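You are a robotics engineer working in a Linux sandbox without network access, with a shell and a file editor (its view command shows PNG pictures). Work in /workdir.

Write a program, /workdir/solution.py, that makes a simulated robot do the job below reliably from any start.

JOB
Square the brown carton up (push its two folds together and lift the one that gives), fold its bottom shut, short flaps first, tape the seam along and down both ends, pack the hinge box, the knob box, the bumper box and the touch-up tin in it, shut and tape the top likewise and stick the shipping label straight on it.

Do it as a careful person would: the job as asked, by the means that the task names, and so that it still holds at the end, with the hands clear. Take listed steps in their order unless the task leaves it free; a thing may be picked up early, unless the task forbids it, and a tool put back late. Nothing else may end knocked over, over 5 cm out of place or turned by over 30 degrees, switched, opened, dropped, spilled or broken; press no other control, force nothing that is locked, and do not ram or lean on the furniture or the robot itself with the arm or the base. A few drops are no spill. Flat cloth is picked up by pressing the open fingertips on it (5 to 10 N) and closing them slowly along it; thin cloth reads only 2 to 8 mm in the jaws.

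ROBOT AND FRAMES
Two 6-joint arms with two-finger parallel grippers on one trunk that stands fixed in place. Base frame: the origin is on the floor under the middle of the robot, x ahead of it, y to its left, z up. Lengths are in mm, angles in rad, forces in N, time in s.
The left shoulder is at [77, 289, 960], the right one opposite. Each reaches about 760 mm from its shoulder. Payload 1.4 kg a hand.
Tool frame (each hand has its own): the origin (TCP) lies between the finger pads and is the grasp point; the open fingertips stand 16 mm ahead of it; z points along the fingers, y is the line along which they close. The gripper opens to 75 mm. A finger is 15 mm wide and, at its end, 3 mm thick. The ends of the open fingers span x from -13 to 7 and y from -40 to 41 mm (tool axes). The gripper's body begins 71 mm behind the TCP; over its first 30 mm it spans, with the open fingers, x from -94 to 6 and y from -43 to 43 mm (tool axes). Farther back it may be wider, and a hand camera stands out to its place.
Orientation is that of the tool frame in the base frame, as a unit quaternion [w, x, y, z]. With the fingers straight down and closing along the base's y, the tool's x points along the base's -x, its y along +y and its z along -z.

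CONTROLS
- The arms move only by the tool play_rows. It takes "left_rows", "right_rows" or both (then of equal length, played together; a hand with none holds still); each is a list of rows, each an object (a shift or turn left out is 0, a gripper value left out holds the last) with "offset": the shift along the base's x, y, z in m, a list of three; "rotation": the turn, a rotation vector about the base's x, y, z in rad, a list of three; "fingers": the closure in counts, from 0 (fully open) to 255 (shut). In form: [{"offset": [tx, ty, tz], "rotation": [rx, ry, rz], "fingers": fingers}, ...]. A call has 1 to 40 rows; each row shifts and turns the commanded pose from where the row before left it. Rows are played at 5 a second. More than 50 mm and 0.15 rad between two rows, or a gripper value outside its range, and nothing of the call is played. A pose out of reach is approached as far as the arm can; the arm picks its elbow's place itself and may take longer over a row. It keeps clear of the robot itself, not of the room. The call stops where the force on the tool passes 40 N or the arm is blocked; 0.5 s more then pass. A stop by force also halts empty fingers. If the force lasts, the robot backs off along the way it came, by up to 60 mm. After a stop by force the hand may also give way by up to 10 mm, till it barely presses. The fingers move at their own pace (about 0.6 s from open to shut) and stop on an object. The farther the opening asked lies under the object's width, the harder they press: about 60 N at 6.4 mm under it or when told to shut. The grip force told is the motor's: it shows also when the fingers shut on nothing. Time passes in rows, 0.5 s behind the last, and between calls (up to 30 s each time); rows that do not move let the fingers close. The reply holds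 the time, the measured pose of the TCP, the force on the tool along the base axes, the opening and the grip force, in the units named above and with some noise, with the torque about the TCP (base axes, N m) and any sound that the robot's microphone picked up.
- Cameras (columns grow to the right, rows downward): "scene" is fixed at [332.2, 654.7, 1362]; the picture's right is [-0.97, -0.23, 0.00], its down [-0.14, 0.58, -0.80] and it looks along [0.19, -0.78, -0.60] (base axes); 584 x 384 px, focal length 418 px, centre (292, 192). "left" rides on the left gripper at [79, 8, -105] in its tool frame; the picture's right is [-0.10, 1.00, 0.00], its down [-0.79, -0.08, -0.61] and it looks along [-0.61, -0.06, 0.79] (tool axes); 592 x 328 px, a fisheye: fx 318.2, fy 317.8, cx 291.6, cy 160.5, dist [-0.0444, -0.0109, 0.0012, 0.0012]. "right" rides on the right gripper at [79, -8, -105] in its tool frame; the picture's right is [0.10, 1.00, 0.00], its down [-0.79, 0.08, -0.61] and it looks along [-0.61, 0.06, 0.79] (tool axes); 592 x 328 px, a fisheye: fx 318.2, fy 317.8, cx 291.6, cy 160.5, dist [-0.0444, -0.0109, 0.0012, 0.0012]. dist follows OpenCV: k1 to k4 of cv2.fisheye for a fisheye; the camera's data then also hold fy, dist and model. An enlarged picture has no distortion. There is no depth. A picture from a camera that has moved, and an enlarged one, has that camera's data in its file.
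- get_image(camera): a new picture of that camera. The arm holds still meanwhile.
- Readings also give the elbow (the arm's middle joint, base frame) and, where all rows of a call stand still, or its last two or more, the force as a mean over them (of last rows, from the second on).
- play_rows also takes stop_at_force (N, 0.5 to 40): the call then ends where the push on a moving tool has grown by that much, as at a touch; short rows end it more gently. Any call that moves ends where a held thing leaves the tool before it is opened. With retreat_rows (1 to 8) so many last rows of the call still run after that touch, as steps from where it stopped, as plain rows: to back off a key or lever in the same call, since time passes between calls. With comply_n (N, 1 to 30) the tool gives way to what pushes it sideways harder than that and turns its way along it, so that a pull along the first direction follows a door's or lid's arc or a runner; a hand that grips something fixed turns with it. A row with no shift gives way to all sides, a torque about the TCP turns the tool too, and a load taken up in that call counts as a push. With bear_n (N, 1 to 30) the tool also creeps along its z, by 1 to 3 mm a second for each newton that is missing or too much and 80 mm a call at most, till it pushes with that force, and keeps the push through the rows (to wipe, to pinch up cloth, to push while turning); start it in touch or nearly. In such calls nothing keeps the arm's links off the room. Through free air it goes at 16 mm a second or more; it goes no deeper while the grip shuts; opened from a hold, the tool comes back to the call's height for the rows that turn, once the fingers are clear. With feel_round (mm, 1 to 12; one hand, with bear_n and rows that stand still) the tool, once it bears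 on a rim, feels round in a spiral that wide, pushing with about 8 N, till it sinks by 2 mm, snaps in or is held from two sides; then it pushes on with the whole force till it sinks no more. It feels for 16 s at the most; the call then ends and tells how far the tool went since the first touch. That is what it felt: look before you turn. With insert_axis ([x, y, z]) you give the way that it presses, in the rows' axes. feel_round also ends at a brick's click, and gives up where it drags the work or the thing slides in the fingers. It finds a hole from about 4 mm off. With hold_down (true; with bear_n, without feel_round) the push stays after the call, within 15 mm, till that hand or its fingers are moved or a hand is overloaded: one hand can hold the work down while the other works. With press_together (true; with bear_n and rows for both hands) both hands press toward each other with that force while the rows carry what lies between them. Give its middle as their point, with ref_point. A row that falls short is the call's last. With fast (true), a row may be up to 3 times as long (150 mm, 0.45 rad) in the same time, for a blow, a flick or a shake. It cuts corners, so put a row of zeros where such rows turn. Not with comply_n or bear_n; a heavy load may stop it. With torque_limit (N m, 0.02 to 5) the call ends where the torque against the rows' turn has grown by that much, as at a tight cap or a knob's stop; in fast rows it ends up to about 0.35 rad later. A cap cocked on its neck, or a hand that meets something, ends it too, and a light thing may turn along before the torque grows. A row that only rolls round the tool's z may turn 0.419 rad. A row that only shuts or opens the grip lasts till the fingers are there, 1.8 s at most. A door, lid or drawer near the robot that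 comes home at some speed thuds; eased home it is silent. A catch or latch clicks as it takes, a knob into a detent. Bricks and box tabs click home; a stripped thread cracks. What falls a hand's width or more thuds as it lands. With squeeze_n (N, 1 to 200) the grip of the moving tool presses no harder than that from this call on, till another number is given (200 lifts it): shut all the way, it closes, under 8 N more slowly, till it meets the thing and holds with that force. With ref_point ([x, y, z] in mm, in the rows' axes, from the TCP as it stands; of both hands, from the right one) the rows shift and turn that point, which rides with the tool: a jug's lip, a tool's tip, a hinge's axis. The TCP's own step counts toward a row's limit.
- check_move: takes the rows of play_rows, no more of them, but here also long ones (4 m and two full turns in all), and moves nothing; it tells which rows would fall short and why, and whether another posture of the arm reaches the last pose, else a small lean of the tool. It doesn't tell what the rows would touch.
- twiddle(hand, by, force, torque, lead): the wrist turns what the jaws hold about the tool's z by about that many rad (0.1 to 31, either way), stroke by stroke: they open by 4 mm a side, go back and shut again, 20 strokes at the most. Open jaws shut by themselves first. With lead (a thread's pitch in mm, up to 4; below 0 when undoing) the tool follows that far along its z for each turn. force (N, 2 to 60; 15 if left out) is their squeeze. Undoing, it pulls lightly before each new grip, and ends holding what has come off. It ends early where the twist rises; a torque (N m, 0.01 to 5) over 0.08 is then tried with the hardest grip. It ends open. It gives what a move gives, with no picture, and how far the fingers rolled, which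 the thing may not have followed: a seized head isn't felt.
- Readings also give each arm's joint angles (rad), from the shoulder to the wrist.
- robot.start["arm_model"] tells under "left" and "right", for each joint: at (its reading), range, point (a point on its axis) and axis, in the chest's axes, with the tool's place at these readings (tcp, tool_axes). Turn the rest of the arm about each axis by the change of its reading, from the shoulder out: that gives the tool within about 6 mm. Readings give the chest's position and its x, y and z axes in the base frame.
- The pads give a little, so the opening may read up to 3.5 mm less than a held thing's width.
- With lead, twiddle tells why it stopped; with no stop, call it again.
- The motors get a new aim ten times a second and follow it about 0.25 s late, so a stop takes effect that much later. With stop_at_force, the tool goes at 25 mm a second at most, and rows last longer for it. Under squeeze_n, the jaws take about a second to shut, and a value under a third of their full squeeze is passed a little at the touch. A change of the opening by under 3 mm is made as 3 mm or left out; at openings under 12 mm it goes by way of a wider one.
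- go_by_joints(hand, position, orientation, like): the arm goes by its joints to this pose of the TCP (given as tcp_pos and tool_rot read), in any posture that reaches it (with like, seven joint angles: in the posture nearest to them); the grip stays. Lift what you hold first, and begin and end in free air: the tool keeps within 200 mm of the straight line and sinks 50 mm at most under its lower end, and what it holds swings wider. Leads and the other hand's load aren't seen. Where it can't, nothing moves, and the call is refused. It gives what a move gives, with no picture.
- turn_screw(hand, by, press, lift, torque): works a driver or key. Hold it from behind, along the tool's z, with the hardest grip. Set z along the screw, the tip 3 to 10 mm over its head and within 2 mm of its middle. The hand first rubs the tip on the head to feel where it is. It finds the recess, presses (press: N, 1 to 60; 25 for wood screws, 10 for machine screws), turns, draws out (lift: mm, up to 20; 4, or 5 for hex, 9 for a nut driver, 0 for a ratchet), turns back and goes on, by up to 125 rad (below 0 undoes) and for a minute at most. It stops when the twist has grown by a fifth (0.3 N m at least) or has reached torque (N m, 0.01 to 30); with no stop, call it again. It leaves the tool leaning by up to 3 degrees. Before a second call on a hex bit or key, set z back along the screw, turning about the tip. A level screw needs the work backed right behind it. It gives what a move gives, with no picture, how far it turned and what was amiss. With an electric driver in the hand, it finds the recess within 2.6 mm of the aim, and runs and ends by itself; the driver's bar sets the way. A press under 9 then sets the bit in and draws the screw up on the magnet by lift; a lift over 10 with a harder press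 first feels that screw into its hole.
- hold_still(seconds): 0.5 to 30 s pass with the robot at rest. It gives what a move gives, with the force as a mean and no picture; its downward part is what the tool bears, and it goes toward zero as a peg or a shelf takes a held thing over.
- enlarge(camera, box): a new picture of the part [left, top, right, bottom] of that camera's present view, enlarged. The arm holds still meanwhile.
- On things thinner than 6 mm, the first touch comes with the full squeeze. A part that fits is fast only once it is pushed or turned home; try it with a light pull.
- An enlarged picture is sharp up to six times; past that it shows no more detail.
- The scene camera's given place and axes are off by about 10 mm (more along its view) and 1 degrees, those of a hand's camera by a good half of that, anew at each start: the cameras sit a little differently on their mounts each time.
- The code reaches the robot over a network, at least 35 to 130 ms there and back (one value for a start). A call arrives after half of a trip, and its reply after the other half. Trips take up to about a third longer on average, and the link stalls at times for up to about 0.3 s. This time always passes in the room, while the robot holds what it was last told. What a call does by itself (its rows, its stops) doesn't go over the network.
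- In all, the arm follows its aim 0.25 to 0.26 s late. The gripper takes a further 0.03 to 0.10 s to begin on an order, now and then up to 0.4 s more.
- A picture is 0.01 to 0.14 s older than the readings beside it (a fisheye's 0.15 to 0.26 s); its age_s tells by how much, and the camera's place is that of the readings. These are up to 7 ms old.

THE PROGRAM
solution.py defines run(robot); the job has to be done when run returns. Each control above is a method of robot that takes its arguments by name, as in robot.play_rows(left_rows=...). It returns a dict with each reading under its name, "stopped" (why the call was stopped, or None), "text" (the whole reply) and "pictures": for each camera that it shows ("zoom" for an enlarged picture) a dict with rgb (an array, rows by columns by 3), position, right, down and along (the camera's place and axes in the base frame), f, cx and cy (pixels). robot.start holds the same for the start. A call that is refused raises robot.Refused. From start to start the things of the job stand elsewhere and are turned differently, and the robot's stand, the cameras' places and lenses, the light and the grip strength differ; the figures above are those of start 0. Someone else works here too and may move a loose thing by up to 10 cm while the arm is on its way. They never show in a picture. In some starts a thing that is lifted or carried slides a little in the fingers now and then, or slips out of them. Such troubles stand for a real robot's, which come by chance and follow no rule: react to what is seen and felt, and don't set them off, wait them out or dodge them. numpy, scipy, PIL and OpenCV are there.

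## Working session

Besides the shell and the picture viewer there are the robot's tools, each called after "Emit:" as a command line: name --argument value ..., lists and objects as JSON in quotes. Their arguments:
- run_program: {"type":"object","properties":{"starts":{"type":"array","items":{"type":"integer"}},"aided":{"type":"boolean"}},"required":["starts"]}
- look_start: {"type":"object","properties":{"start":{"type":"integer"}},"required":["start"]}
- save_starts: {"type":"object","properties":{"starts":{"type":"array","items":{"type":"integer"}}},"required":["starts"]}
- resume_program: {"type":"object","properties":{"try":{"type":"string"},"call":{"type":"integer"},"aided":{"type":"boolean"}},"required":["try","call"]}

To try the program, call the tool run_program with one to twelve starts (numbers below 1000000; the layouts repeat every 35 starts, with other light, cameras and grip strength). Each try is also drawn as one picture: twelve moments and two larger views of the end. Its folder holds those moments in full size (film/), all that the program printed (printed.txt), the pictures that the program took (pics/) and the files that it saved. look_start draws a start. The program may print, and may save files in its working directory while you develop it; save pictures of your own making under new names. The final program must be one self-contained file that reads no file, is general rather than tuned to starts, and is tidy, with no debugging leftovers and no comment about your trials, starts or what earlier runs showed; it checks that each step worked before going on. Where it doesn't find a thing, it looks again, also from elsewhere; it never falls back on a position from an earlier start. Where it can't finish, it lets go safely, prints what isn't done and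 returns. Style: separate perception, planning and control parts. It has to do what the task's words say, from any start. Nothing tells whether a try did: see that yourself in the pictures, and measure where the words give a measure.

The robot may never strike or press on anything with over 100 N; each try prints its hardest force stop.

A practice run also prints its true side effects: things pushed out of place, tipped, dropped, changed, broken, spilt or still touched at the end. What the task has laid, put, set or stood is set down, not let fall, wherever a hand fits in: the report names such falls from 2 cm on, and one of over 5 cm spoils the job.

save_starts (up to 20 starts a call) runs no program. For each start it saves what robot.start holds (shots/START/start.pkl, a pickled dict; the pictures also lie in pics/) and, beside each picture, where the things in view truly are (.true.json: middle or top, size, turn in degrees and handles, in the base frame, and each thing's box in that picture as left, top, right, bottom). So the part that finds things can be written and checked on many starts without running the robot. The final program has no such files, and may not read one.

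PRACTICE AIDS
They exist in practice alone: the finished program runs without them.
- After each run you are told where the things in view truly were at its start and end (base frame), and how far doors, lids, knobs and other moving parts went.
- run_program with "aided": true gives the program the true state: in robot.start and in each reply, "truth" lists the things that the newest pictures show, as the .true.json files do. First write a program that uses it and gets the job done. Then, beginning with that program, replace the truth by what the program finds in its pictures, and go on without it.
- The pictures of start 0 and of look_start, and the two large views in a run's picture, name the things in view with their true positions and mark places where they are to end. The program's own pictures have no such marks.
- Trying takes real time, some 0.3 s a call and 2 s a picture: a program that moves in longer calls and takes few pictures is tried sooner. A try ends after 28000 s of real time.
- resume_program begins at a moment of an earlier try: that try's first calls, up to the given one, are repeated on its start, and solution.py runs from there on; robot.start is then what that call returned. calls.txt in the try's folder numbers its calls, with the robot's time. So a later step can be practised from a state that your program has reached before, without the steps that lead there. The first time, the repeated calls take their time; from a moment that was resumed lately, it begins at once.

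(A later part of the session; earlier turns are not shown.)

View /workdir/v/a.png

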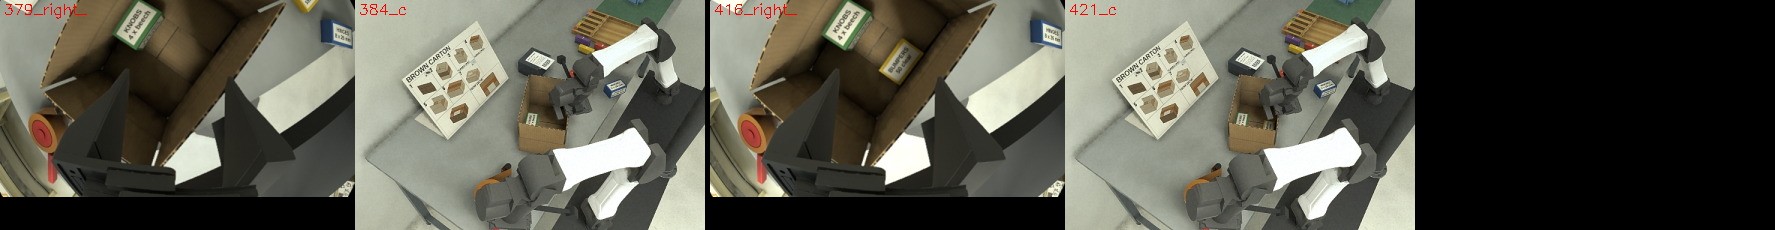

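```bash
cd /workdir && ls && ls src exp && wc -l src/* && cat mk last
```

```text
__pycache__
dry.py
exp
last
mk
mont.py
pics
runs
shots
solution.py
src
start0
sub.py
tile.py
v
exp:
c1.py
c10.py
c11.py
c12.py
c13.py
c2.py
c3.py
c4.py
c5.py
c6.py
c7.py
c8.py
c9.py
dev.py
e1.py
e10.py
e11.py
e12.py
e13.py
e14.py
e15.py
e16.py
e17.py
e18.py
e19.py
e2.py
e20.py
e21.py
e22.py
e23.py
e24.py
e25.py
e26.py
e27.py
e28.py
e29.py
e3.py
e30.py
e31.py
e32.py
e33.py
e34.py
e35.py
e36.py
e3b.py
e3c.py
e4.py
e5.py
e5b.py
e6.py
e7.py
e8.py
e9.py
edge.py
kin.py
lay.py
lay2.py
lib0.py
m.py
s1.py
s2.py
s3.py
s4.py
s5.py
s6.py
s7.py
s8.py
s9.py
stub.py
t.py
t2.py
tp.py

src:
00_base.py
10_arm.py
20_things.py
30_see.py
35_find.py
40_plan.py
45_plangoods.py
50_control.py
60_job.py
63_carry.py
65_flaps.py
70_gun.py
75_goods.py
  106 src/00_base.py
  163 src/10_arm.py
  100 src/20_things.py
  124 src/30_see.py
  119 src/35_find.py
  107 src/40_plan.py
  115 src/45_plangoods.py
  220 src/50_control.py
   67 src/60_job.py
   64 src/63_carry.py
   48 src/65_flaps.py
  125 src/70_gun.py
  115 src/75_goods.py
 1473 total
#!/bin/bash
# mk expfile [try call]: build a development solution.py
cd /workdir
{ cat src/[0-8]*.py; if [ -n "$2" ]; then echo "RESUME=('$2',$3)"; else echo "RESUME=None"; fi; cat exp/dev.py exp/$1.py; } > solution.py
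python3 -m py_compile solution.py && { [ -n "$NODRY" ] || ./dry.py 2>&1 | tail -22; }
#!/bin/bash
# show log of newest run (filter $1) and montage its pictures ($2 cols, $3 scale)
cd /workdir; rm -f v/a.png; d=$(ls -d runs/*/ | tail -1); echo $d; grep -E "${1:-.}" $d/log.txt | cut -c1-${W:-150}; tail -5 $d/printed.txt; ls $d/st/*.png >/dev/null 2>&1 && ./tile.py v/a.png ${2:-3} ${3:-0.8} $d/st/*.png
```

```bash
cd /workdir && cat src/00_base.py src/10_arm.py src/20_things.py
```

```text
"""Erect, tape, pack, close and label a carton with two soft arms."""
import contextlib
import copy
import functools
import itertools

import cv2
import numpy as np
from scipy import ndimage
from scipy.spatial.distance import cdist
from scipy.spatial.transform import Rotation, Slerp

# ----------------------------------------------------------------------------
# Geometry
# ----------------------------------------------------------------------------

EX, EY, EZ = np.eye(3)


class Failure(Exception):
    """A step did not work and could not be put right."""


def vec(*values):
    return np.array(values, float)


def unit(v):
    v = np.asarray(v, float)
    return v / np.linalg.norm(v)


def cross(a, b):
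    return a[..., [1, 2, 0]] * b[..., [2, 0, 1]] - a[..., [2, 0, 1]] * b[..., [1, 2, 0]]


def turn(rotvec):
    return cv2.Rodrigues(np.array(rotvec, float))[0]


def turn_vector(matrix):
    return Rotation.from_matrix(matrix).as_rotvec()


def rx(degrees):
    return turn(EX * np.radians(degrees))


def ry(degrees):
    return turn(EY * np.radians(degrees))


def rz(degrees):
    return turn(EZ * np.radians(degrees))


def sind(degrees):
    return np.sin(np.radians(degrees))


def cosd(degrees):
    return np.cos(np.radians(degrees))


def wrap(degrees, period=360.0):
    return (degrees + period / 2) % period - period / 2


class Pose:
    """A rigid frame: origin p (mm) and axes R (columns)."""

    def __init__(self, p=(0, 0, 0), R=None):
        self.p = np.array(p, float)
        self.R = np.eye(3) if R is None else np.array(R, float)

    def __matmul__(self, other):
        return Pose(self.p + self.R @ other.p, self.R @ other.R)

    def __call__(self, points):
        return np.asarray(points, float) @ self.R.T + self.p

    def inverse(self):
        return Pose(-self.R.T @ self.p, self.R.T)

    def shifted(self, offset):
        return Pose(self.p + offset, self.R)

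    def blend(self, other, t):
        return Pose(self.p + t * (other.p - self.p), turn(t * turn_vector(other.R @ self.R.T)) @ self.R)

    def gap(self, other):
        """Distance (mm) and angle (rad) to another frame."""
        return np.linalg.norm(other.p - self.p), np.linalg.norm(turn_vector(other.R @ self.R.T))

    @property
    def yaw(self):
        return np.degrees(np.arctan2(self.R[1, 0], self.R[0, 0]))


def axes(z, y):
    """Tool axes with the fingers along z, closing as nearly as may be along y."""
    z = unit(z)
    y = unit(np.asarray(y, float) - z * np.dot(y, z))
    return np.column_stack([cross(y, z), y, z])


# ----------------------------------------------------------------------------
# Model of the arms
# ----------------------------------------------------------------------------

SIDE = {"left": 1, "right": -1}
OTHER = {"left": "right", "right": "left"}
DOWN = axes(-EZ, EY)
TIP = 16.0
UPPER_ARM, FOREARM, FOREARM_BEND, WRIST, HAND, HAND_OFFSET = 264.0, 252.2, 0.2402, 74.0, 166.3, 44.1
JOINT_RANGE = np.array([[-2.58, 3.02], [-1.536, 2.059], [0.035, 3.054],
                        [-1.536, 1.536], [0.035, 3.107], [-2.059, 2.059]])
JOINT_STIFFNESS = vec(80, 80, 80, 11, 11, 11)
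JOINT_LAG = vec(8.3, 10, 10, 20, 17, 13) / 1000
JOINT_LAG_PER_NM = vec(0, 2, 2, 0, 0, 0) / 1000
GEAR_GIVE = vec(2.5, 0.8, 1.3, 5, 7, 6) / 1000
GEAR_PLAY = vec(1.2, 0, 0, 1.2, 1.2, 0.5) / 1000
LINK_SPHERES, GUARD = 13, 50.0
FINGER_CORNERS = np.array([(6.5, -39.3, 15.5), (6.5, 39.3, 15.5)])


def at_tip(point, R):
    """The tool pose that has the fingertips' middle at a point."""
    return Pose(np.asarray(point, float) - TIP * R[:, 2], R)


def arm_chain(hand, q):
    """Tool pose, and a point and the axis of each joint, at the joint angles q."""
    side = SIDE[hand]
    out = vec(np.cos(q[0]), -side * np.sin(q[0]), 0)
    across = vec(-out[1], out[0], 0)

    def along(angle):
        return np.sin(angle) * out + np.cos(angle) * EZ

    pitch, swing, roll = q[1] + q[2] + q[3], side * (q[4] - np.pi / 2), -side * q[5]
    z = np.cos(swing) * along(pitch) + np.sin(swing) * across
    x0 = along(pitch + np.pi / 2)
    y0 = np.cos(swing) * across - np.sin(swing) * along(pitch)
    x, y = np.cos(roll) * x0 + np.sin(roll) * y0, np.cos(roll) * y0 - np.sin(roll) * x0
    foot = vec(60, 300 * side, 960)
    shoulder = foot + 20 * out
    elbow = shoulder + UPPER_ARM * along(q[1])
    wrist = elbow + FOREARM * along(q[1] + q[2] - FOREARM_BEND)
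    knuckle = wrist + WRIST * along(pitch)
    tool = Pose(knuckle + HAND * z + HAND_OFFSET * x, np.column_stack([x, y, z]))
    return (tool, np.array([foot, shoulder, elbow, wrist, knuckle, knuckle]),
            np.array([-side * EZ, across, across, across, -side * x0, -side * z]))


def arm_joints(hand, tool):
    """Joint angles for a tool pose, and their margin (rad) to the limits; below 0 it is out of reach."""
    side, z = SIDE[hand], tool.R[:, 2]
    knuckle = tool.p - HAND * z - HAND_OFFSET * tool.R[:, 0] - vec(60, 300 * side, 960)
    heading = np.arctan2(knuckle[1], knuckle[0])
    out = vec(np.cos(heading), np.sin(heading), 0)
    across = vec(-out[1], out[0], 0)
    pitch = np.arctan2(z @ out, z[2]) % (2 * np.pi)
    swing = np.arcsin(np.clip(z @ across, -1, 1))
    reach, height = knuckle @ out - WRIST * np.sin(pitch) - 20, knuckle[2] - WRIST * np.cos(pitch)
    span = np.hypot(reach, height)
    bend = np.arccos(np.clip((span ** 2 - UPPER_ARM ** 2 - FOREARM ** 2) / (2 * UPPER_ARM * FOREARM), -1, 1))
    lean = np.arctan2(reach, height) - np.arctan2(FOREARM * np.sin(bend), UPPER_ARM + FOREARM * np.cos(bend))
    x0 = np.cos(pitch) * out - np.sin(pitch) * EZ
    roll = np.arctan2(-x0 @ tool.R[:, 1], x0 @ tool.R[:, 0])
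    q = vec(-side * heading, lean, bend + FOREARM_BEND, pitch - lean - bend - FOREARM_BEND,
            np.pi / 2 + side * swing, -side * roll)
    margin = min((q - JOINT_RANGE[:, 0]).min(), (JOINT_RANGE[:, 1] - q).min(), (UPPER_ARM + FOREARM - span) / 150)
    return q, margin


def joint_torques(hand, q, point, force):
    """Torques (N m) with which the joints exert a force at a point given in the tool frame."""
    tool, points, joint_axes = arm_chain(hand, q)
    return cross(joint_axes, tool(point) - points) @ force / 1000


def weight_torques(hand, q):
    """Torques (N m) that the arm's own weight puts on the joints."""
    tool, points, joint_axes = arm_chain(hand, q)
    masses = ((1, 1.47, (points[1] + points[2]) / 2), (2, 0.98, (points[2] + points[3]) / 2),
              (3, 0.47, 0.2 * points[3] + 0.8 * points[4] + 55 * SIDE[hand] * joint_axes[4]),
              (4, 0.4, points[4]), (5, 0.7, tool((-34, 0, -86))))
    torques = np.zeros(6)
    for link, mass, centre in masses:
        torques[:link + 1] -= 9.81e-3 * mass * cross(joint_axes, centre - points)[:link + 1, 2]
    return torques


def camera_mount(hand):
    """The hand camera's place in the tool frame, as designed."""
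    return Pose(R=rz(5.7 * SIDE[hand])) @ Pose((79.7, 0, -105.1), axes((-0.612, 0, 0.791), (-0.791, 0, -0.612)))


class Build:
    """How one arm differs from its design: its joints' zeros, its seat and its camera's mount."""

    USUAL = np.r_[0, 0.011, -0.005, np.zeros(7), -0.02, np.zeros(7)]
    SPREAD = np.r_[[0.015] * 3, [0.035] * 3, 7, 4, 4, 0.006, 0.008, 0.003, [5] * 3, [0.012] * 3]

    def __init__(self, hand, errors=USUAL):
        self.hand, self.errors = hand, errors
        foot = vec(60, 300 * SIDE[hand], 960)
        self.seat = Pose(foot + errors[6:9], turn(errors[9:12])) @ Pose(-foot)
        self.mount = camera_mount(hand) @ Pose(errors[12:15], turn(errors[15:18]))

    def twist(self, torques):
        """How far the joints stand from their readings while they bear these torques."""
        return self.errors[:6] + GEAR_GIVE * torques + GEAR_PLAY * np.tanh(torques / 0.03)

    def tool(self, q, torques):
        return self.seat @ arm_chain(self.hand, q + self.twist(torques))[0]

    def joints(self, tool):
        return arm_joints(self.hand, self.seat.inverse() @ tool)


def spheres_along(start, end, radius, count):
    return np.column_stack([np.linspace(start, end, count), np.linspace(*np.broadcast_to(radius, 2), count)])


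def placed(pose, spheres):
    return np.column_stack([pose(spheres[:, :3]), spheres[:, 3]])


@functools.lru_cache(None)
def hand_spheres(width):
    """The gripper's bulk in the tool frame, as rows of x, y, z and radius; the first is the grasp point."""
    parts = [[(0, 0, 0, 0), (90, 0, -118, 21)], spheres_along((-44, 0, -112), (-44, 0, -170), 33, 3),
             spheres_along((0, 0, -125), (70, 0, -122), 8, 5)]
    for side in (-1, 1):
        y = side * width / 2
        parts += [spheres_along((-1, y, 9), (-9, y + side * 6, -62), (7, 15), 5),
                  spheres_along((-14, y, -10), (-68, y + side * 6, -66), (8, 15), 5),
                  spheres_along((-10, side * 28, -86), (-78, side * 28, -86), 18, 4),
                  [(-44 + side * 34, 0, -86, 18)]]
    return np.vstack(parts)


def arm_spheres(hand, q, width, held=()):
    """The bulk of a whole arm in the base frame, with that of a thing held in the tool frame."""
    tool, (_, shoulder, elbow, wrist, knuckle, _), joint_axes = arm_chain(hand, q)
    motor = SIDE[hand] * joint_axes[4]
    crook = elbow + 60 * cross(unit(wrist - elbow), joint_axes[1])
    return np.vstack([placed(tool, np.vstack([hand_spheres(round(width)), *held])),
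                      spheres_along(knuckle + 40 * motor, knuckle + 70 * motor, 34, 2),
                      spheres_along(wrist, knuckle + 50 * motor, (42, 34), 3), spheres_along(crook, wrist, 36, 7),
                      spheres_along(shoulder, elbow, 48, 6)])


def arm_gap(one, other):
    """Distance between two arms' spheres, less what the robot keeps between a grasp point and the other's links."""
    gaps = cdist(one[:, :3], other[:, :3]) - other[:, 3] - one[:, 3:]
    return min(gaps.min(), gaps[0, -LINK_SPHERES:].min() - GUARD, gaps[-LINK_SPHERES:, 0].min() - GUARD)


def box_gaps(spheres, boxes):
    """Distance from each sphere to the nearest box; a box is the pose of its middle and its size."""
    middles, turns, sizes = map(np.array, zip(*[(pose.p, pose.R, size) for pose, size in boxes]))
    x, y, z = (np.abs((spheres[:, :3] - middles[:, None]) @ turns) - sizes[:, None] / 2).T
    outside = np.sqrt(np.maximum(x, 0) ** 2 + np.maximum(y, 0) ** 2 + np.maximum(z, 0) ** 2)
    return (outside + np.minimum(np.maximum(np.maximum(x, y), z), 0)).min(1) - spheres[:, 3]


# ----------------------------------------------------------------------------
# Models of the things
# ----------------------------------------------------------------------------

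TABLE = 740.0
LENGTH, WIDTH, WALL, FLAP, CARD = 240.0, 170.0, 101.4, 86.0, 3.7
SLOT = 3.5
FLAT = 2.1
FAR, LEFT, NEAR, RIGHT = range(4)
END, FLANK, LID = LENGTH / 2 + CARD, WIDTH / 2 + CARD, (WALL + CARD) / 2
ON_FLAPS, ON_WALL, ON_BOTTOM = TABLE + WALL / 2 + FLAP, TABLE + FLANK, TABLE + LID
FLOOR = TABLE + 2 * CARD
GUN_HEIGHT, ROLLER, ROLLER_RADIUS = TABLE + 29, vec(141, -50, 0), 12.0
GOODS = {"hinge box": ("blue", (85, 52, 45)), "knob box": ("green", (75, 52, 50)),
         "bumper box": ("yellow", (70, 45, 28)), "touch-up tin": ("red", (54, 54, 36))}


def block(pose, size):
    """A box as a solid: its middle, followed by the half edges that span it."""
    return np.vstack([pose.p, (pose.R * np.asarray(size) / 2).T])


def drum(pose, radius, height):
    """A cylinder about the pose's z as a solid."""
    angles = np.arange(10) * np.pi / 10
    edges = radius * np.pi / 20 * np.column_stack([np.cos(angles), np.sin(angles), 0 * angles])
    return np.vstack([pose.p, np.vstack([edges, EZ * height / 2]) @ pose.R.T])


def standing(x, y, yaw, z):
    return Pose((x, y, z), rz(yaw))


def gun_spheres():
    """The tape gun's bulk in its own frame, whose x runs from the handle to the head."""
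    roll = [(32 + 28 * cosd(angle), 7 + 28 * sind(angle), 0, 32) for angle in range(0, 360, 60)]
    head = [(100, -25, 0, 30), (*ROLLER[:2], 16, 14), (*ROLLER[:2], -16, 14)]
    return np.vstack([spheres_along((-145, -16, 0), (-35, -16, 0), 18, 5), roll, head])


def box_spheres(size):
    """Spheres that about fill a box."""
    return np.array([(*(np.multiply(corner, np.subtract(size, 22)) / 2), 14)
                     for corner in itertools.product((-1, 0, 1), (-1, 1), (-1, 1))])


def carton_panels(pose, corner=90.0, bottom=(0, 0, 0, 0), top=(0, 0, 0, 0)):
    """Pose and size of the four walls, then the bottom and the top flaps; long and short ones alternate.

    The carton's x runs along its long walls and its z from bottom to top; corner is the angle at the two folds.
    """
    short = vec(cosd(corner), sind(corner), 0)
    walls, flaps = [], {-1: [], 1: []}
    for index, (middle, along) in enumerate(((-short * WIDTH / 2, EX), (EX * LENGTH / 2, short),
                                             (short * WIDTH / 2, -EX), (-EX * LENGTH / 2, -short))):
        span, height = (WIDTH, WALL - 2 * CARD) if index % 2 else (LENGTH, WALL)
        inward = vec(-along[1], along[0], 0)
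        middle = middle - inward * CARD / 2
        walls.append((pose @ Pose(middle, np.column_stack([along, inward, EZ])), (span, CARD, height)))
        for end, angle in ((-1, bottom[index]), (1, top[index])):
            up = cosd(angle) * EZ + end * sind(angle) * inward
            normal = cosd(angle) * inward - end * sind(angle) * EZ
            flap = Pose(middle + end * (EZ * height + up * FLAP) / 2, np.column_stack([along, normal, up]))
            flaps[end].append((pose @ flap, (span - 2 * SLOT, CARD, FLAP)))
    return walls + flaps[-1] + flaps[1]


class Carton:
    """The carton's pose and the angles (degrees) of its corners and of the flaps at its lower and upper end."""

    def __init__(self, pose, corner=90.0, lower=(0, 0, 0, 0), upper=(0, 0, 0, 0)):
        self.pose, self.corner, self.lower, self.upper = pose, corner, vec(*lower), vec(*upper)

    def panels(self):
        return carton_panels(self.pose, self.corner, self.lower, self.upper)

    def moved(self, pose):
        return Carton(pose, self.corner, self.lower, self.upper)

    def folded(self, angles):
        return Carton(self.pose, self.corner, self.lower, [angles.get(k, self.upper[k]) for k in range(4)])

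    def on_flap(self, flap, radius, along):
        """A point on an upper flap's outer face, and the way in which it folds."""
        pose = self.panels[8 + flap][0]
        return pose((along, -CARD / 2, radius - FLAP / 2)), pose.R[:, 1]

    def flap_angle(self, flap, point):
        """The angle at which an upper flap touches a point."""
        _, inward, up = self.folded({flap: 0}).panels[8 + flap][0].inverse()(point) + EZ * FLAP / 2
        return np.degrees(np.arctan2(inward, up))


def lying_carton(x, y, yaw, corner):
    """Pose of a carton that lies on a long wall with that wall's middle at x, y and its own x at a yaw."""
    R = rz(yaw) @ rx(90)
    return Pose(vec(x, y, TABLE + CARD) + R @ vec(cosd(corner), sind(corner), 0) * WIDTH / 2, R)
```

```bash
cd /workdir && cat src/30_see.py src/35_find.py src/40_plan.py
```

```text
# ----------------------------------------------------------------------------
# Perception: pictures, colours and outlines
# ----------------------------------------------------------------------------

# A tint is log(red / green) and log(green / blue), taken against the table's grey.
# A colour is a sector of tints: its hue, the spread of hue (degrees), and its least and greatest depth.
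COLOURS = {"card": (56, 17, 0.19, 0.62), "tape": (58, 14, 0.58, 9), "red": (10, 20, 0.45, 9),
           "blue": (-130, 28, 0.25, 9), "green": (136, 28, 0.25, 9), "yellow": (81, 8, 0.5, 9)}


class View:
    """One picture, with the camera's lens and its place as read."""

    def __init__(self, picture, camera):
        self.camera, self.rgb = camera, picture["rgb"]
        self.read_pose = Pose(picture["position"], Rotation.from_matrix(
            np.column_stack([picture["right"], picture["down"], picture["along"]])).as_matrix())
        self.pose = self.read_pose
        self.focal = vec(picture["f"], picture.get("fy", picture["f"]))
        self.centre = vec(picture["cx"], picture["cy"])
        self.angles = np.linspace(0, 1.3, 400)
        if "dist" in picture:
            self.radii = self.angles * np.polyval([*picture["dist"][::-1], 1], self.angles ** 2)
        else:
            self.radii = np.tan(self.angles)
        self.colour = cv2.GaussianBlur(self.rgb.astype(np.float32), (0, 0), 0.7) + 4
        self.tint = -np.diff(np.log(self.colour), axis=2)
        sample = self.tint[::3, ::3][(self.colour[::3, ::3].min(2) > 60) & (self.colour[::3, ::3].max(2) < 250)]
        grey = sample[np.linalg.norm(sample - (0.02, 0.08), axis=1) < 0.19]
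        self.tint -= np.median(grey, axis=0) if len(grey) > 50 else (0.02, 0.1)
        self.depth, self.hue = cv2.cartToPolar(self.tint[..., 0], self.tint[..., 1], angleInDegrees=True)
        self.hidden = np.zeros(self.depth.shape, np.uint8)
        self.posture = None

    def project(self, points):
        local = self.pose.inverse()(np.atleast_2d(points))
        off = np.hypot(local[:, 0], local[:, 1]) + 1e-9
        radius = np.interp(np.arctan2(off, local[:, 2]), self.angles, self.radii)
        return self.centre + self.focal * local[:, :2] * (radius / off)[:, None]

    def rays(self, pixels):
        """Unit directions of pixels, in the camera's axes."""
        plane = (np.atleast_2d(pixels) - self.centre) / self.focal
        radius = np.hypot(*plane.T) + 1e-9
        angle = np.interp(radius, self.radii, self.angles)
        return np.column_stack([plane * (np.sin(angle) / radius)[:, None], np.cos(angle)])

    def hide(self, spheres):
        """Mark what lies behind spheres as not seen."""
        local = self.pose.inverse()(spheres[:, :3])
        for pixel, point, radius in zip(self.project(spheres[:, :3]), local, spheres[:, 3]):
            if point[2] > radius:
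                size = self.focal[0] * radius / np.linalg.norm(point)
                cv2.circle(self.hidden, tuple(map(int, pixel)), int(size * 1.1), 1, -1)

    def hide_fingers(self, tool, width, margin):
        """Mark the hand's own fingers and body, and some pixels round them, as not seen."""
        body = list(itertools.product((-94, -20), np.linspace(-60, 60, 7), (-57, -100)))
        fingers = [[(x, side * (width / 2 + y), z) for z, xs, ys in ((16, (6.5, -9), (0, 3.5)), (-30, (6.5, -55), (0, 10)),
                                                                     (-66, (6.5, -94), (0, 29))) for x in xs for y in ys]
                   for side in (-1, 1)]
        for points in fingers + [body]:
            hull = cv2.convexHull(self.project(tool(points)).astype(np.int32))
            cv2.fillConvexPoly(self.hidden, hull, 1)
            cv2.polylines(self.hidden, [hull], True, 1, 2 * margin)

    def patch(self, colour, solids, reach):
        """The blots of a colour that lie mostly within some mm of the solids."""
        mask = self.mask(colour).astype(np.uint8)
        mask = cv2.morphologyEx(mask, cv2.MORPH_OPEN, np.ones((3, 3))) if colour == "card" else mask
        count, labels = cv2.connectedComponents(mask)
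        rows, columns = (index[::7] for index in np.nonzero(mask))
        near = ray_gaps(self.pose.p, self.rays(np.column_stack([columns, rows])) @ self.pose.R.T, solids) < reach
        return (np.bincount(labels[rows, columns], near - 0.5, count) > 0)[labels]

    def mask(self, colour):
        hue, spread, least, most = COLOURS[colour]
        return (np.abs(wrap(self.hue - hue)) < spread) & (self.depth > least) & (self.depth < most)

    def outline(self, mask, spacing=4):
        """Pixels on a mask's border where it stands against plain, light ground."""
        soft = cv2.GaussianBlur(mask.astype(np.float32), (0, 0), 1.5)
        contours, _ = cv2.findContours((soft > 0.5).astype(np.uint8), cv2.RETR_LIST, cv2.CHAIN_APPROX_NONE)
        points = np.vstack([c[::spacing, 0] for c in contours if len(c) > 25] + [np.zeros((0, 2))])
        outward = np.column_stack([sampled(soft, points - step) - sampled(soft, points + step) for step in np.eye(2)])
        outward /= np.linalg.norm(outward, axis=1, keepdims=True) + 1e-9
        depths = np.array([sampled(self.depth, points + k * outward) for k in range(-2, 5)])
        share = np.clip((depths[:6] - depths[6]) / np.maximum(depths[0] - depths[6], 0.01), 0, 1)
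        light = np.minimum(*[sampled(self.colour[..., 1], points + k * outward) for k in (3, 5)])
        plain = (depths[6] < 0.13) & (depths[0] > 0.27) & (light > 78) & (sampled(self.hidden, points) == 0)
        return (points + (share.sum(0) - 2.5)[:, None] * outward)[plain]


def sampled(image, pixels):
    """An image's values at pixels (column, row); not a number beyond its border."""
    return ndimage.map_coordinates(image, np.asarray(pixels).T[::-1], float, order=1, cval=np.nan)


def ray_gaps(origins, directions, solids):
    """By how much (mm) each ray passes outside the nearest solid; below 0 it goes through one."""
    gaps = np.full(len(directions), np.inf)
    moments = cross(directions, origins)
    for solid in solids:
        edges, count = solid[1:], len(solid) - 1
        lever = np.abs(cross(solid[0], edges) @ directions.T - edges @ moments.T)
        bulk = np.abs(cross(edges[:, None], edges).reshape(-1, 3) @ directions.T).reshape(count, count, -1).sum(1)
        scale = np.sqrt(np.maximum((edges ** 2).sum(1)[:, None] - (edges @ directions.T) ** 2, 1e-9))
        gaps = np.minimum(gaps, ((lever - bulk) / scale).max(0))
    return gaps


def fit(residuals, guess, spread, scales=(12, 8, 5, 3, 2, 1.5, 1.5), start=None):
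    """Robust least squares near a guess, ever stricter; gives the estimate and its uncertainty."""
    guess, spread = np.array(guess, float), np.array(spread, float)
    x = np.zeros(len(guess)) if start is None else (start - guess) / spread
    for scale in scales:
        errors = residuals(guess + x * spread)
        slopes = np.array([residuals(guess + (x + step) * spread) - errors for step in np.eye(len(x)) / 100]) * 100
        weighted = slopes / (1 + (errors / scale) ** 2) ** 2 / (scale + 1) ** 2
        information = weighted @ slopes.T + np.eye(len(x))
        x = x - np.linalg.solve(information, weighted @ errors + x)
    return guess + x * spread, spread * np.sqrt(np.diag(np.linalg.inv(information)))


# ----------------------------------------------------------------------------
# Perception: finding the things
# ----------------------------------------------------------------------------

CELL = 4.0
GRID = np.dstack(np.meshgrid(np.arange(60, 860, CELL), np.arange(-600, 680, CELL), indexing="ij"))


def table_map(views, colour, height):
    """For each place at a height: the share of the views that show the colour there, less those that show ground."""
    points = np.column_stack([GRID.reshape(-1, 2), np.full(GRID.size // 2, height)])
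    votes, seen = np.zeros(len(points)), np.full(len(points), 0.5)
    for view in views:
        ground = (view.depth < 0.13) & (view.colour[..., 1] > 78)
        image = (view.mask(colour).astype(np.float32) - ground) * (view.hidden == 0)
        vote = np.nan_to_num(sampled(image, view.project(points)))
        votes, seen = votes + vote, seen + np.abs(vote)
    return (votes / seen).reshape(GRID.shape[:2]).astype(np.float32)


def best_rectangle(votes, size, step=5):
    """Place, yaw and mean vote of the rectangle that covers most votes."""
    half = int(np.hypot(*size) / 2 / CELL) + 1
    offsets = np.dstack(np.mgrid[-half:half + 1, -half:half + 1]) * CELL
    found = []
    for yaw in range(-180, 0, step):
        inside = (np.abs(offsets @ rz(yaw)[:2, :2]) < np.divide(size, 2)).all(2)
        score = cv2.filter2D(votes, -1, inside / inside.sum(), borderType=cv2.BORDER_CONSTANT)
        found.append((score.max(), yaw, *GRID.reshape(-1, 2)[score.argmax()]))
    score, yaw, x, y = max(found)
    return vec(x, y), yaw, score


def lying_solids(place, corner=FLAT):
    return [block(*panel) for panel in carton_panels(lying_carton(*place, corner), corner)]


def guess_flat_carton(views):
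    """Rough x, y and yaw of the flat carton's lower long wall, or None."""
    middle, yaw, score = best_rectangle(table_map(views, "card", TABLE + 10), (LENGTH + WIDTH, WALL + 2 * FLAP))
    if score < 0.3:
        return None
    darkness = []
    for turned in (yaw, yaw + 180):
        sheet = Pose((*middle, TABLE + 12), rz(turned))
        lines = [sheet([(along, y, 0) for along in range(-62, -8)]) for y in (-115, -95, -75, 75, 95, 115)]
        dips = []
        for view, line in itertools.product(views, lines):
            pixels = view.project(line)
            if (sampled(view.depth, pixels) > 0.2).all():
                light = sampled(view.colour[..., 1], pixels)
                dips.append((np.minimum(light[:-12], light[12:]) / light[6:-6]).max())
        darkness.append(np.mean(dips + [1]))
    yaw += 180 * int(np.argmax(darkness))
    return vec(*(middle - WIDTH / 2 * vec(cosd(yaw), sind(yaw))), yaw)


def finger_corners(views):
    """Pixels of the two open fingers' corners, from pictures of one hand with changing ground."""
    light = np.percentile([view.colour.max(2) for view in views], 80, axis=0)
    probe = copy.copy(views[0])
    probe.pose = camera_mount(probe.camera)
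    corners = []
    for column, row in probe.project(FINGER_CORNERS).astype(int):
        window = light[row - 50:row + 60, column - 45:column + 45]
        dark = window < (np.percentile(window, 3) + np.median(window[:40])) / 2
        labels = cv2.connectedComponents(dark.astype(np.uint8))[1]
        rows, columns = np.nonzero(labels == np.bincount(labels[dark]).argmax())
        corners.append((columns[rows < rows.min() + 4].mean() + column - 45, np.sort(rows)[:5].mean() + row - 50.5))
    return np.array(corners)


def calibrate(views, place):
    """The arms' errors and the flat carton's place with which all hand pictures agree best, and the misfit."""
    solids = lying_solids(place)
    rays = [view.rays(view.outline(view.patch("card", solids, 30), 7)) for view in views]
    tips = {}
    for hand in SIDE:
        own = [view for view in views if view.camera == hand]
        tips[hand] = own[0].rays(finger_corners(own))

    def residuals(x):
        builds = {hand: Build(hand, errors) for hand, errors in zip(SIDE, x[3:].reshape(2, -1))}
        cameras = [builds[view.camera].tool(*view.posture) @ builds[view.camera].mount for view in views]
        gaps = ray_gaps(np.repeat([camera.p for camera in cameras], list(map(len, rays)), axis=0),
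                        np.vstack([ray @ camera.R.T for ray, camera in zip(rays, cameras)]), lying_solids(x[:3]))
        misses = [cross(tips[hand], builds[hand].mount.inverse()(FINGER_CORNERS)) for hand in SIDE]
        return np.r_[gaps, np.tile(np.ravel(misses) / 2, 80)]

    x, _ = fit(residuals, np.r_[place, Build.USUAL, Build.USUAL], np.r_[30, 30, 8, Build.SPREAD, Build.SPREAD],
               (40, 30, 20, 12, 8, 5, 3, 2, 2, 2))
    misfit = np.percentile(np.abs(residuals(x)[:sum(map(len, rays))]), 70)
    return x[:3], dict(zip(SIDE, x[3:].reshape(2, -1))), misfit


class Eyes:
    """Takes pictures and gives them their true places."""

    def __init__(self, robot, hands):
        self.robot, self.hands = robot, hands
        self.scene_error = Pose()

    def look(self, camera):
        if camera != "scene":
            self.hands.wait(0.5)
        view = View(self.robot.get_image(camera=camera)["pictures"][camera], camera)
        if camera == "scene":
            view.pose = self.scene_error @ view.read_pose
        else:
            arm = self.hands[camera]
            view.posture = (arm.q, arm.torques)
            view.pose = arm.pose @ arm.build.mount
            view.hide_fingers(arm.pose, arm.width, 22 if arm.build.errors is Build.USUAL else 7)
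        for hand in SIDE:
            if hand != camera:
                view.hide(self.hands[hand].spheres + (0, 0, 0, 12))
        return view


# ----------------------------------------------------------------------------
# Planning: free ways for an arm
# ----------------------------------------------------------------------------

FIXTURES = [(Pose((650, 0, TABLE - 100)), (950, 3000, 200)), (Pose((0, 0, 775)), (240, 900, 200))]


def ease(arm, pose, other, obstacles):
    """How much room a tool pose leaves to joint limits, the other arm and obstacles: 1 is plenty, below 0 too little."""
    q, margin = arm.build.joints(pose)
    if margin < 0:
        return margin / 0.05 - 2
    spheres = arm.spheres_at(q)
    distance = cdist(spheres[:, :3], pose(arm.contact + np.outer((-0.5, 0, 0.5), arm.opening * EY))).min(1)
    far = distance > 22
    room = box_gaps(spheres[far], obstacles + FIXTURES) / np.minimum(20, distance[far] / 6)
    return min(1, margin / 0.25, arm_gap(spheres, other) / 20, room.min())


def climb(score, size, step):
    """The numbers near zero with the best score that a random search finds."""
    random = np.random.default_rng(0)
    best = np.zeros(size)
    most = score(best)
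    for stride in np.geomspace(step, step / 10, 40 * size):
        if most > 0.95:
            break
        chosen = random.random(size) < max(0.3, 2 / size)
        trial = best * random.choice((1, 1, 0.9)) + stride * random.normal(size=size) * chosen * random.random()
        value = score(trial)
        if value > most:
            best, most = trial, value
    return best, most


def eases(hands, paths, scenes):
    """The ease of every pose in the hands' paths, which run in step through scenes of obstacles."""
    values = []
    for hand, path in paths.items():
        other = hands[OTHER[hand]]
        for index, (pose, obstacles) in enumerate(zip(path, scenes)):
            partner = paths[other.hand][index] if other.hand in paths else other.aim.pose
            values.append(ease(hands[hand], pose, other.spheres_at(other.build.joints(partner)[0]), obstacles))
    return values


def tuned(hands, paths, scenes, size):
    """The paths, out of those that some numbers near zero give, that leave the arms room."""
    def score(numbers):
        values = eases(hands, paths(numbers), scenes)
        return 0.7 * min(values) + 0.3 * np.mean(values) - 0.7 * numbers @ numbers

    numbers, _ = climb(score, size, 0.4)
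    log("  LEAN", np.degrees(numbers), np.array(eases(hands, paths(numbers), scenes)))
    return paths(numbers)


def leaned(hands, paths, scenes):
    """The hands' paths, with each tool turned about its contact as little as gives the arms room."""
    def turned(numbers):
        return {hand: [Pose(pose(hands[hand].contact), turn(rotvec) @ pose.R) @ Pose(-hands[hand].contact)
                       for pose, rotvec in zip(path, np.linspace(*ends, len(path)))]
                for (hand, path), ends in zip(paths.items(), numbers.reshape(-1, 2, 3))}

    return tuned(hands, turned, scenes, 6 * len(paths))


def find_way(arm, other, obstacles, start, goal):
    """Closely spaced joint angles from start to goal that keep an arm clear of all else."""
    def room(q):
        spheres = arm.spheres_at(q)
        return min(arm_gap(spheres, other), box_gaps(spheres, obstacles + FIXTURES).min())

    def between(a, b, step):
        return np.linspace(a, b, int(np.abs((b - a) * (1, 1, 1, 0.6, 0.5, 0.4)).max() / step) + 2)

    def free(a, b):
        return all(room(q) > min(25, *(gap + 25 * np.abs(q - end).max() for end, gap in ends))
                   for q in random.permutation(between(a, b, 0.06)))

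    random = np.random.default_rng(0)
    ends = [(q, room(q) - 4) for q in (start, goal)]
    low, high = JOINT_RANGE[:, 0] + (0.1, 0.1, 0.5, 0.1, 0.25, 0.1), JOINT_RANGE[:, 1] - (0.1, 0.1, 0.1, 0.1, 0.25, 0.1)
    for attempt in range(600):
        scatter = random.normal(size=(2, 6)) * min(0.7, attempt / 120)
        lift = vec(0, -1, -0.3, 0.5, 0, 0) * min(0.6, attempt / 15)
        stops = np.clip(np.linspace(start, goal, 9)[[1, 7]] + lift + scatter, low, high)
        legs = [start, *stops, goal] if attempt else [start, goal]
        if all(free(a, b) for a, b in zip(legs, legs[1:])):
            return np.vstack([[start]] + [between(a, b, 0.03)[1:] for a, b in zip(legs, legs[1:])])
    raise Failure(f"there is no free way for the {arm.hand} arm")


def vantage(arm, target, offset, other, obstacles):
    """A tool pose whose camera sees a target above the fingertips, from about an offset away."""
    sight = Pose(arm.build.mount.p, ry(-22))

    def pose(numbers):
        away = turn(numbers[:3]) @ offset
        return Pose(target + away, axes(-away, EY) @ turn(4 * numbers[3] * EZ)) @ sight.inverse()

    def score(numbers):
        return ease(arm, pose(numbers), other, obstacles) - 3 * np.linalg.norm(numbers[:3]) ** 2

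    return pose(climb(score, 4, 0.6)[0])
```

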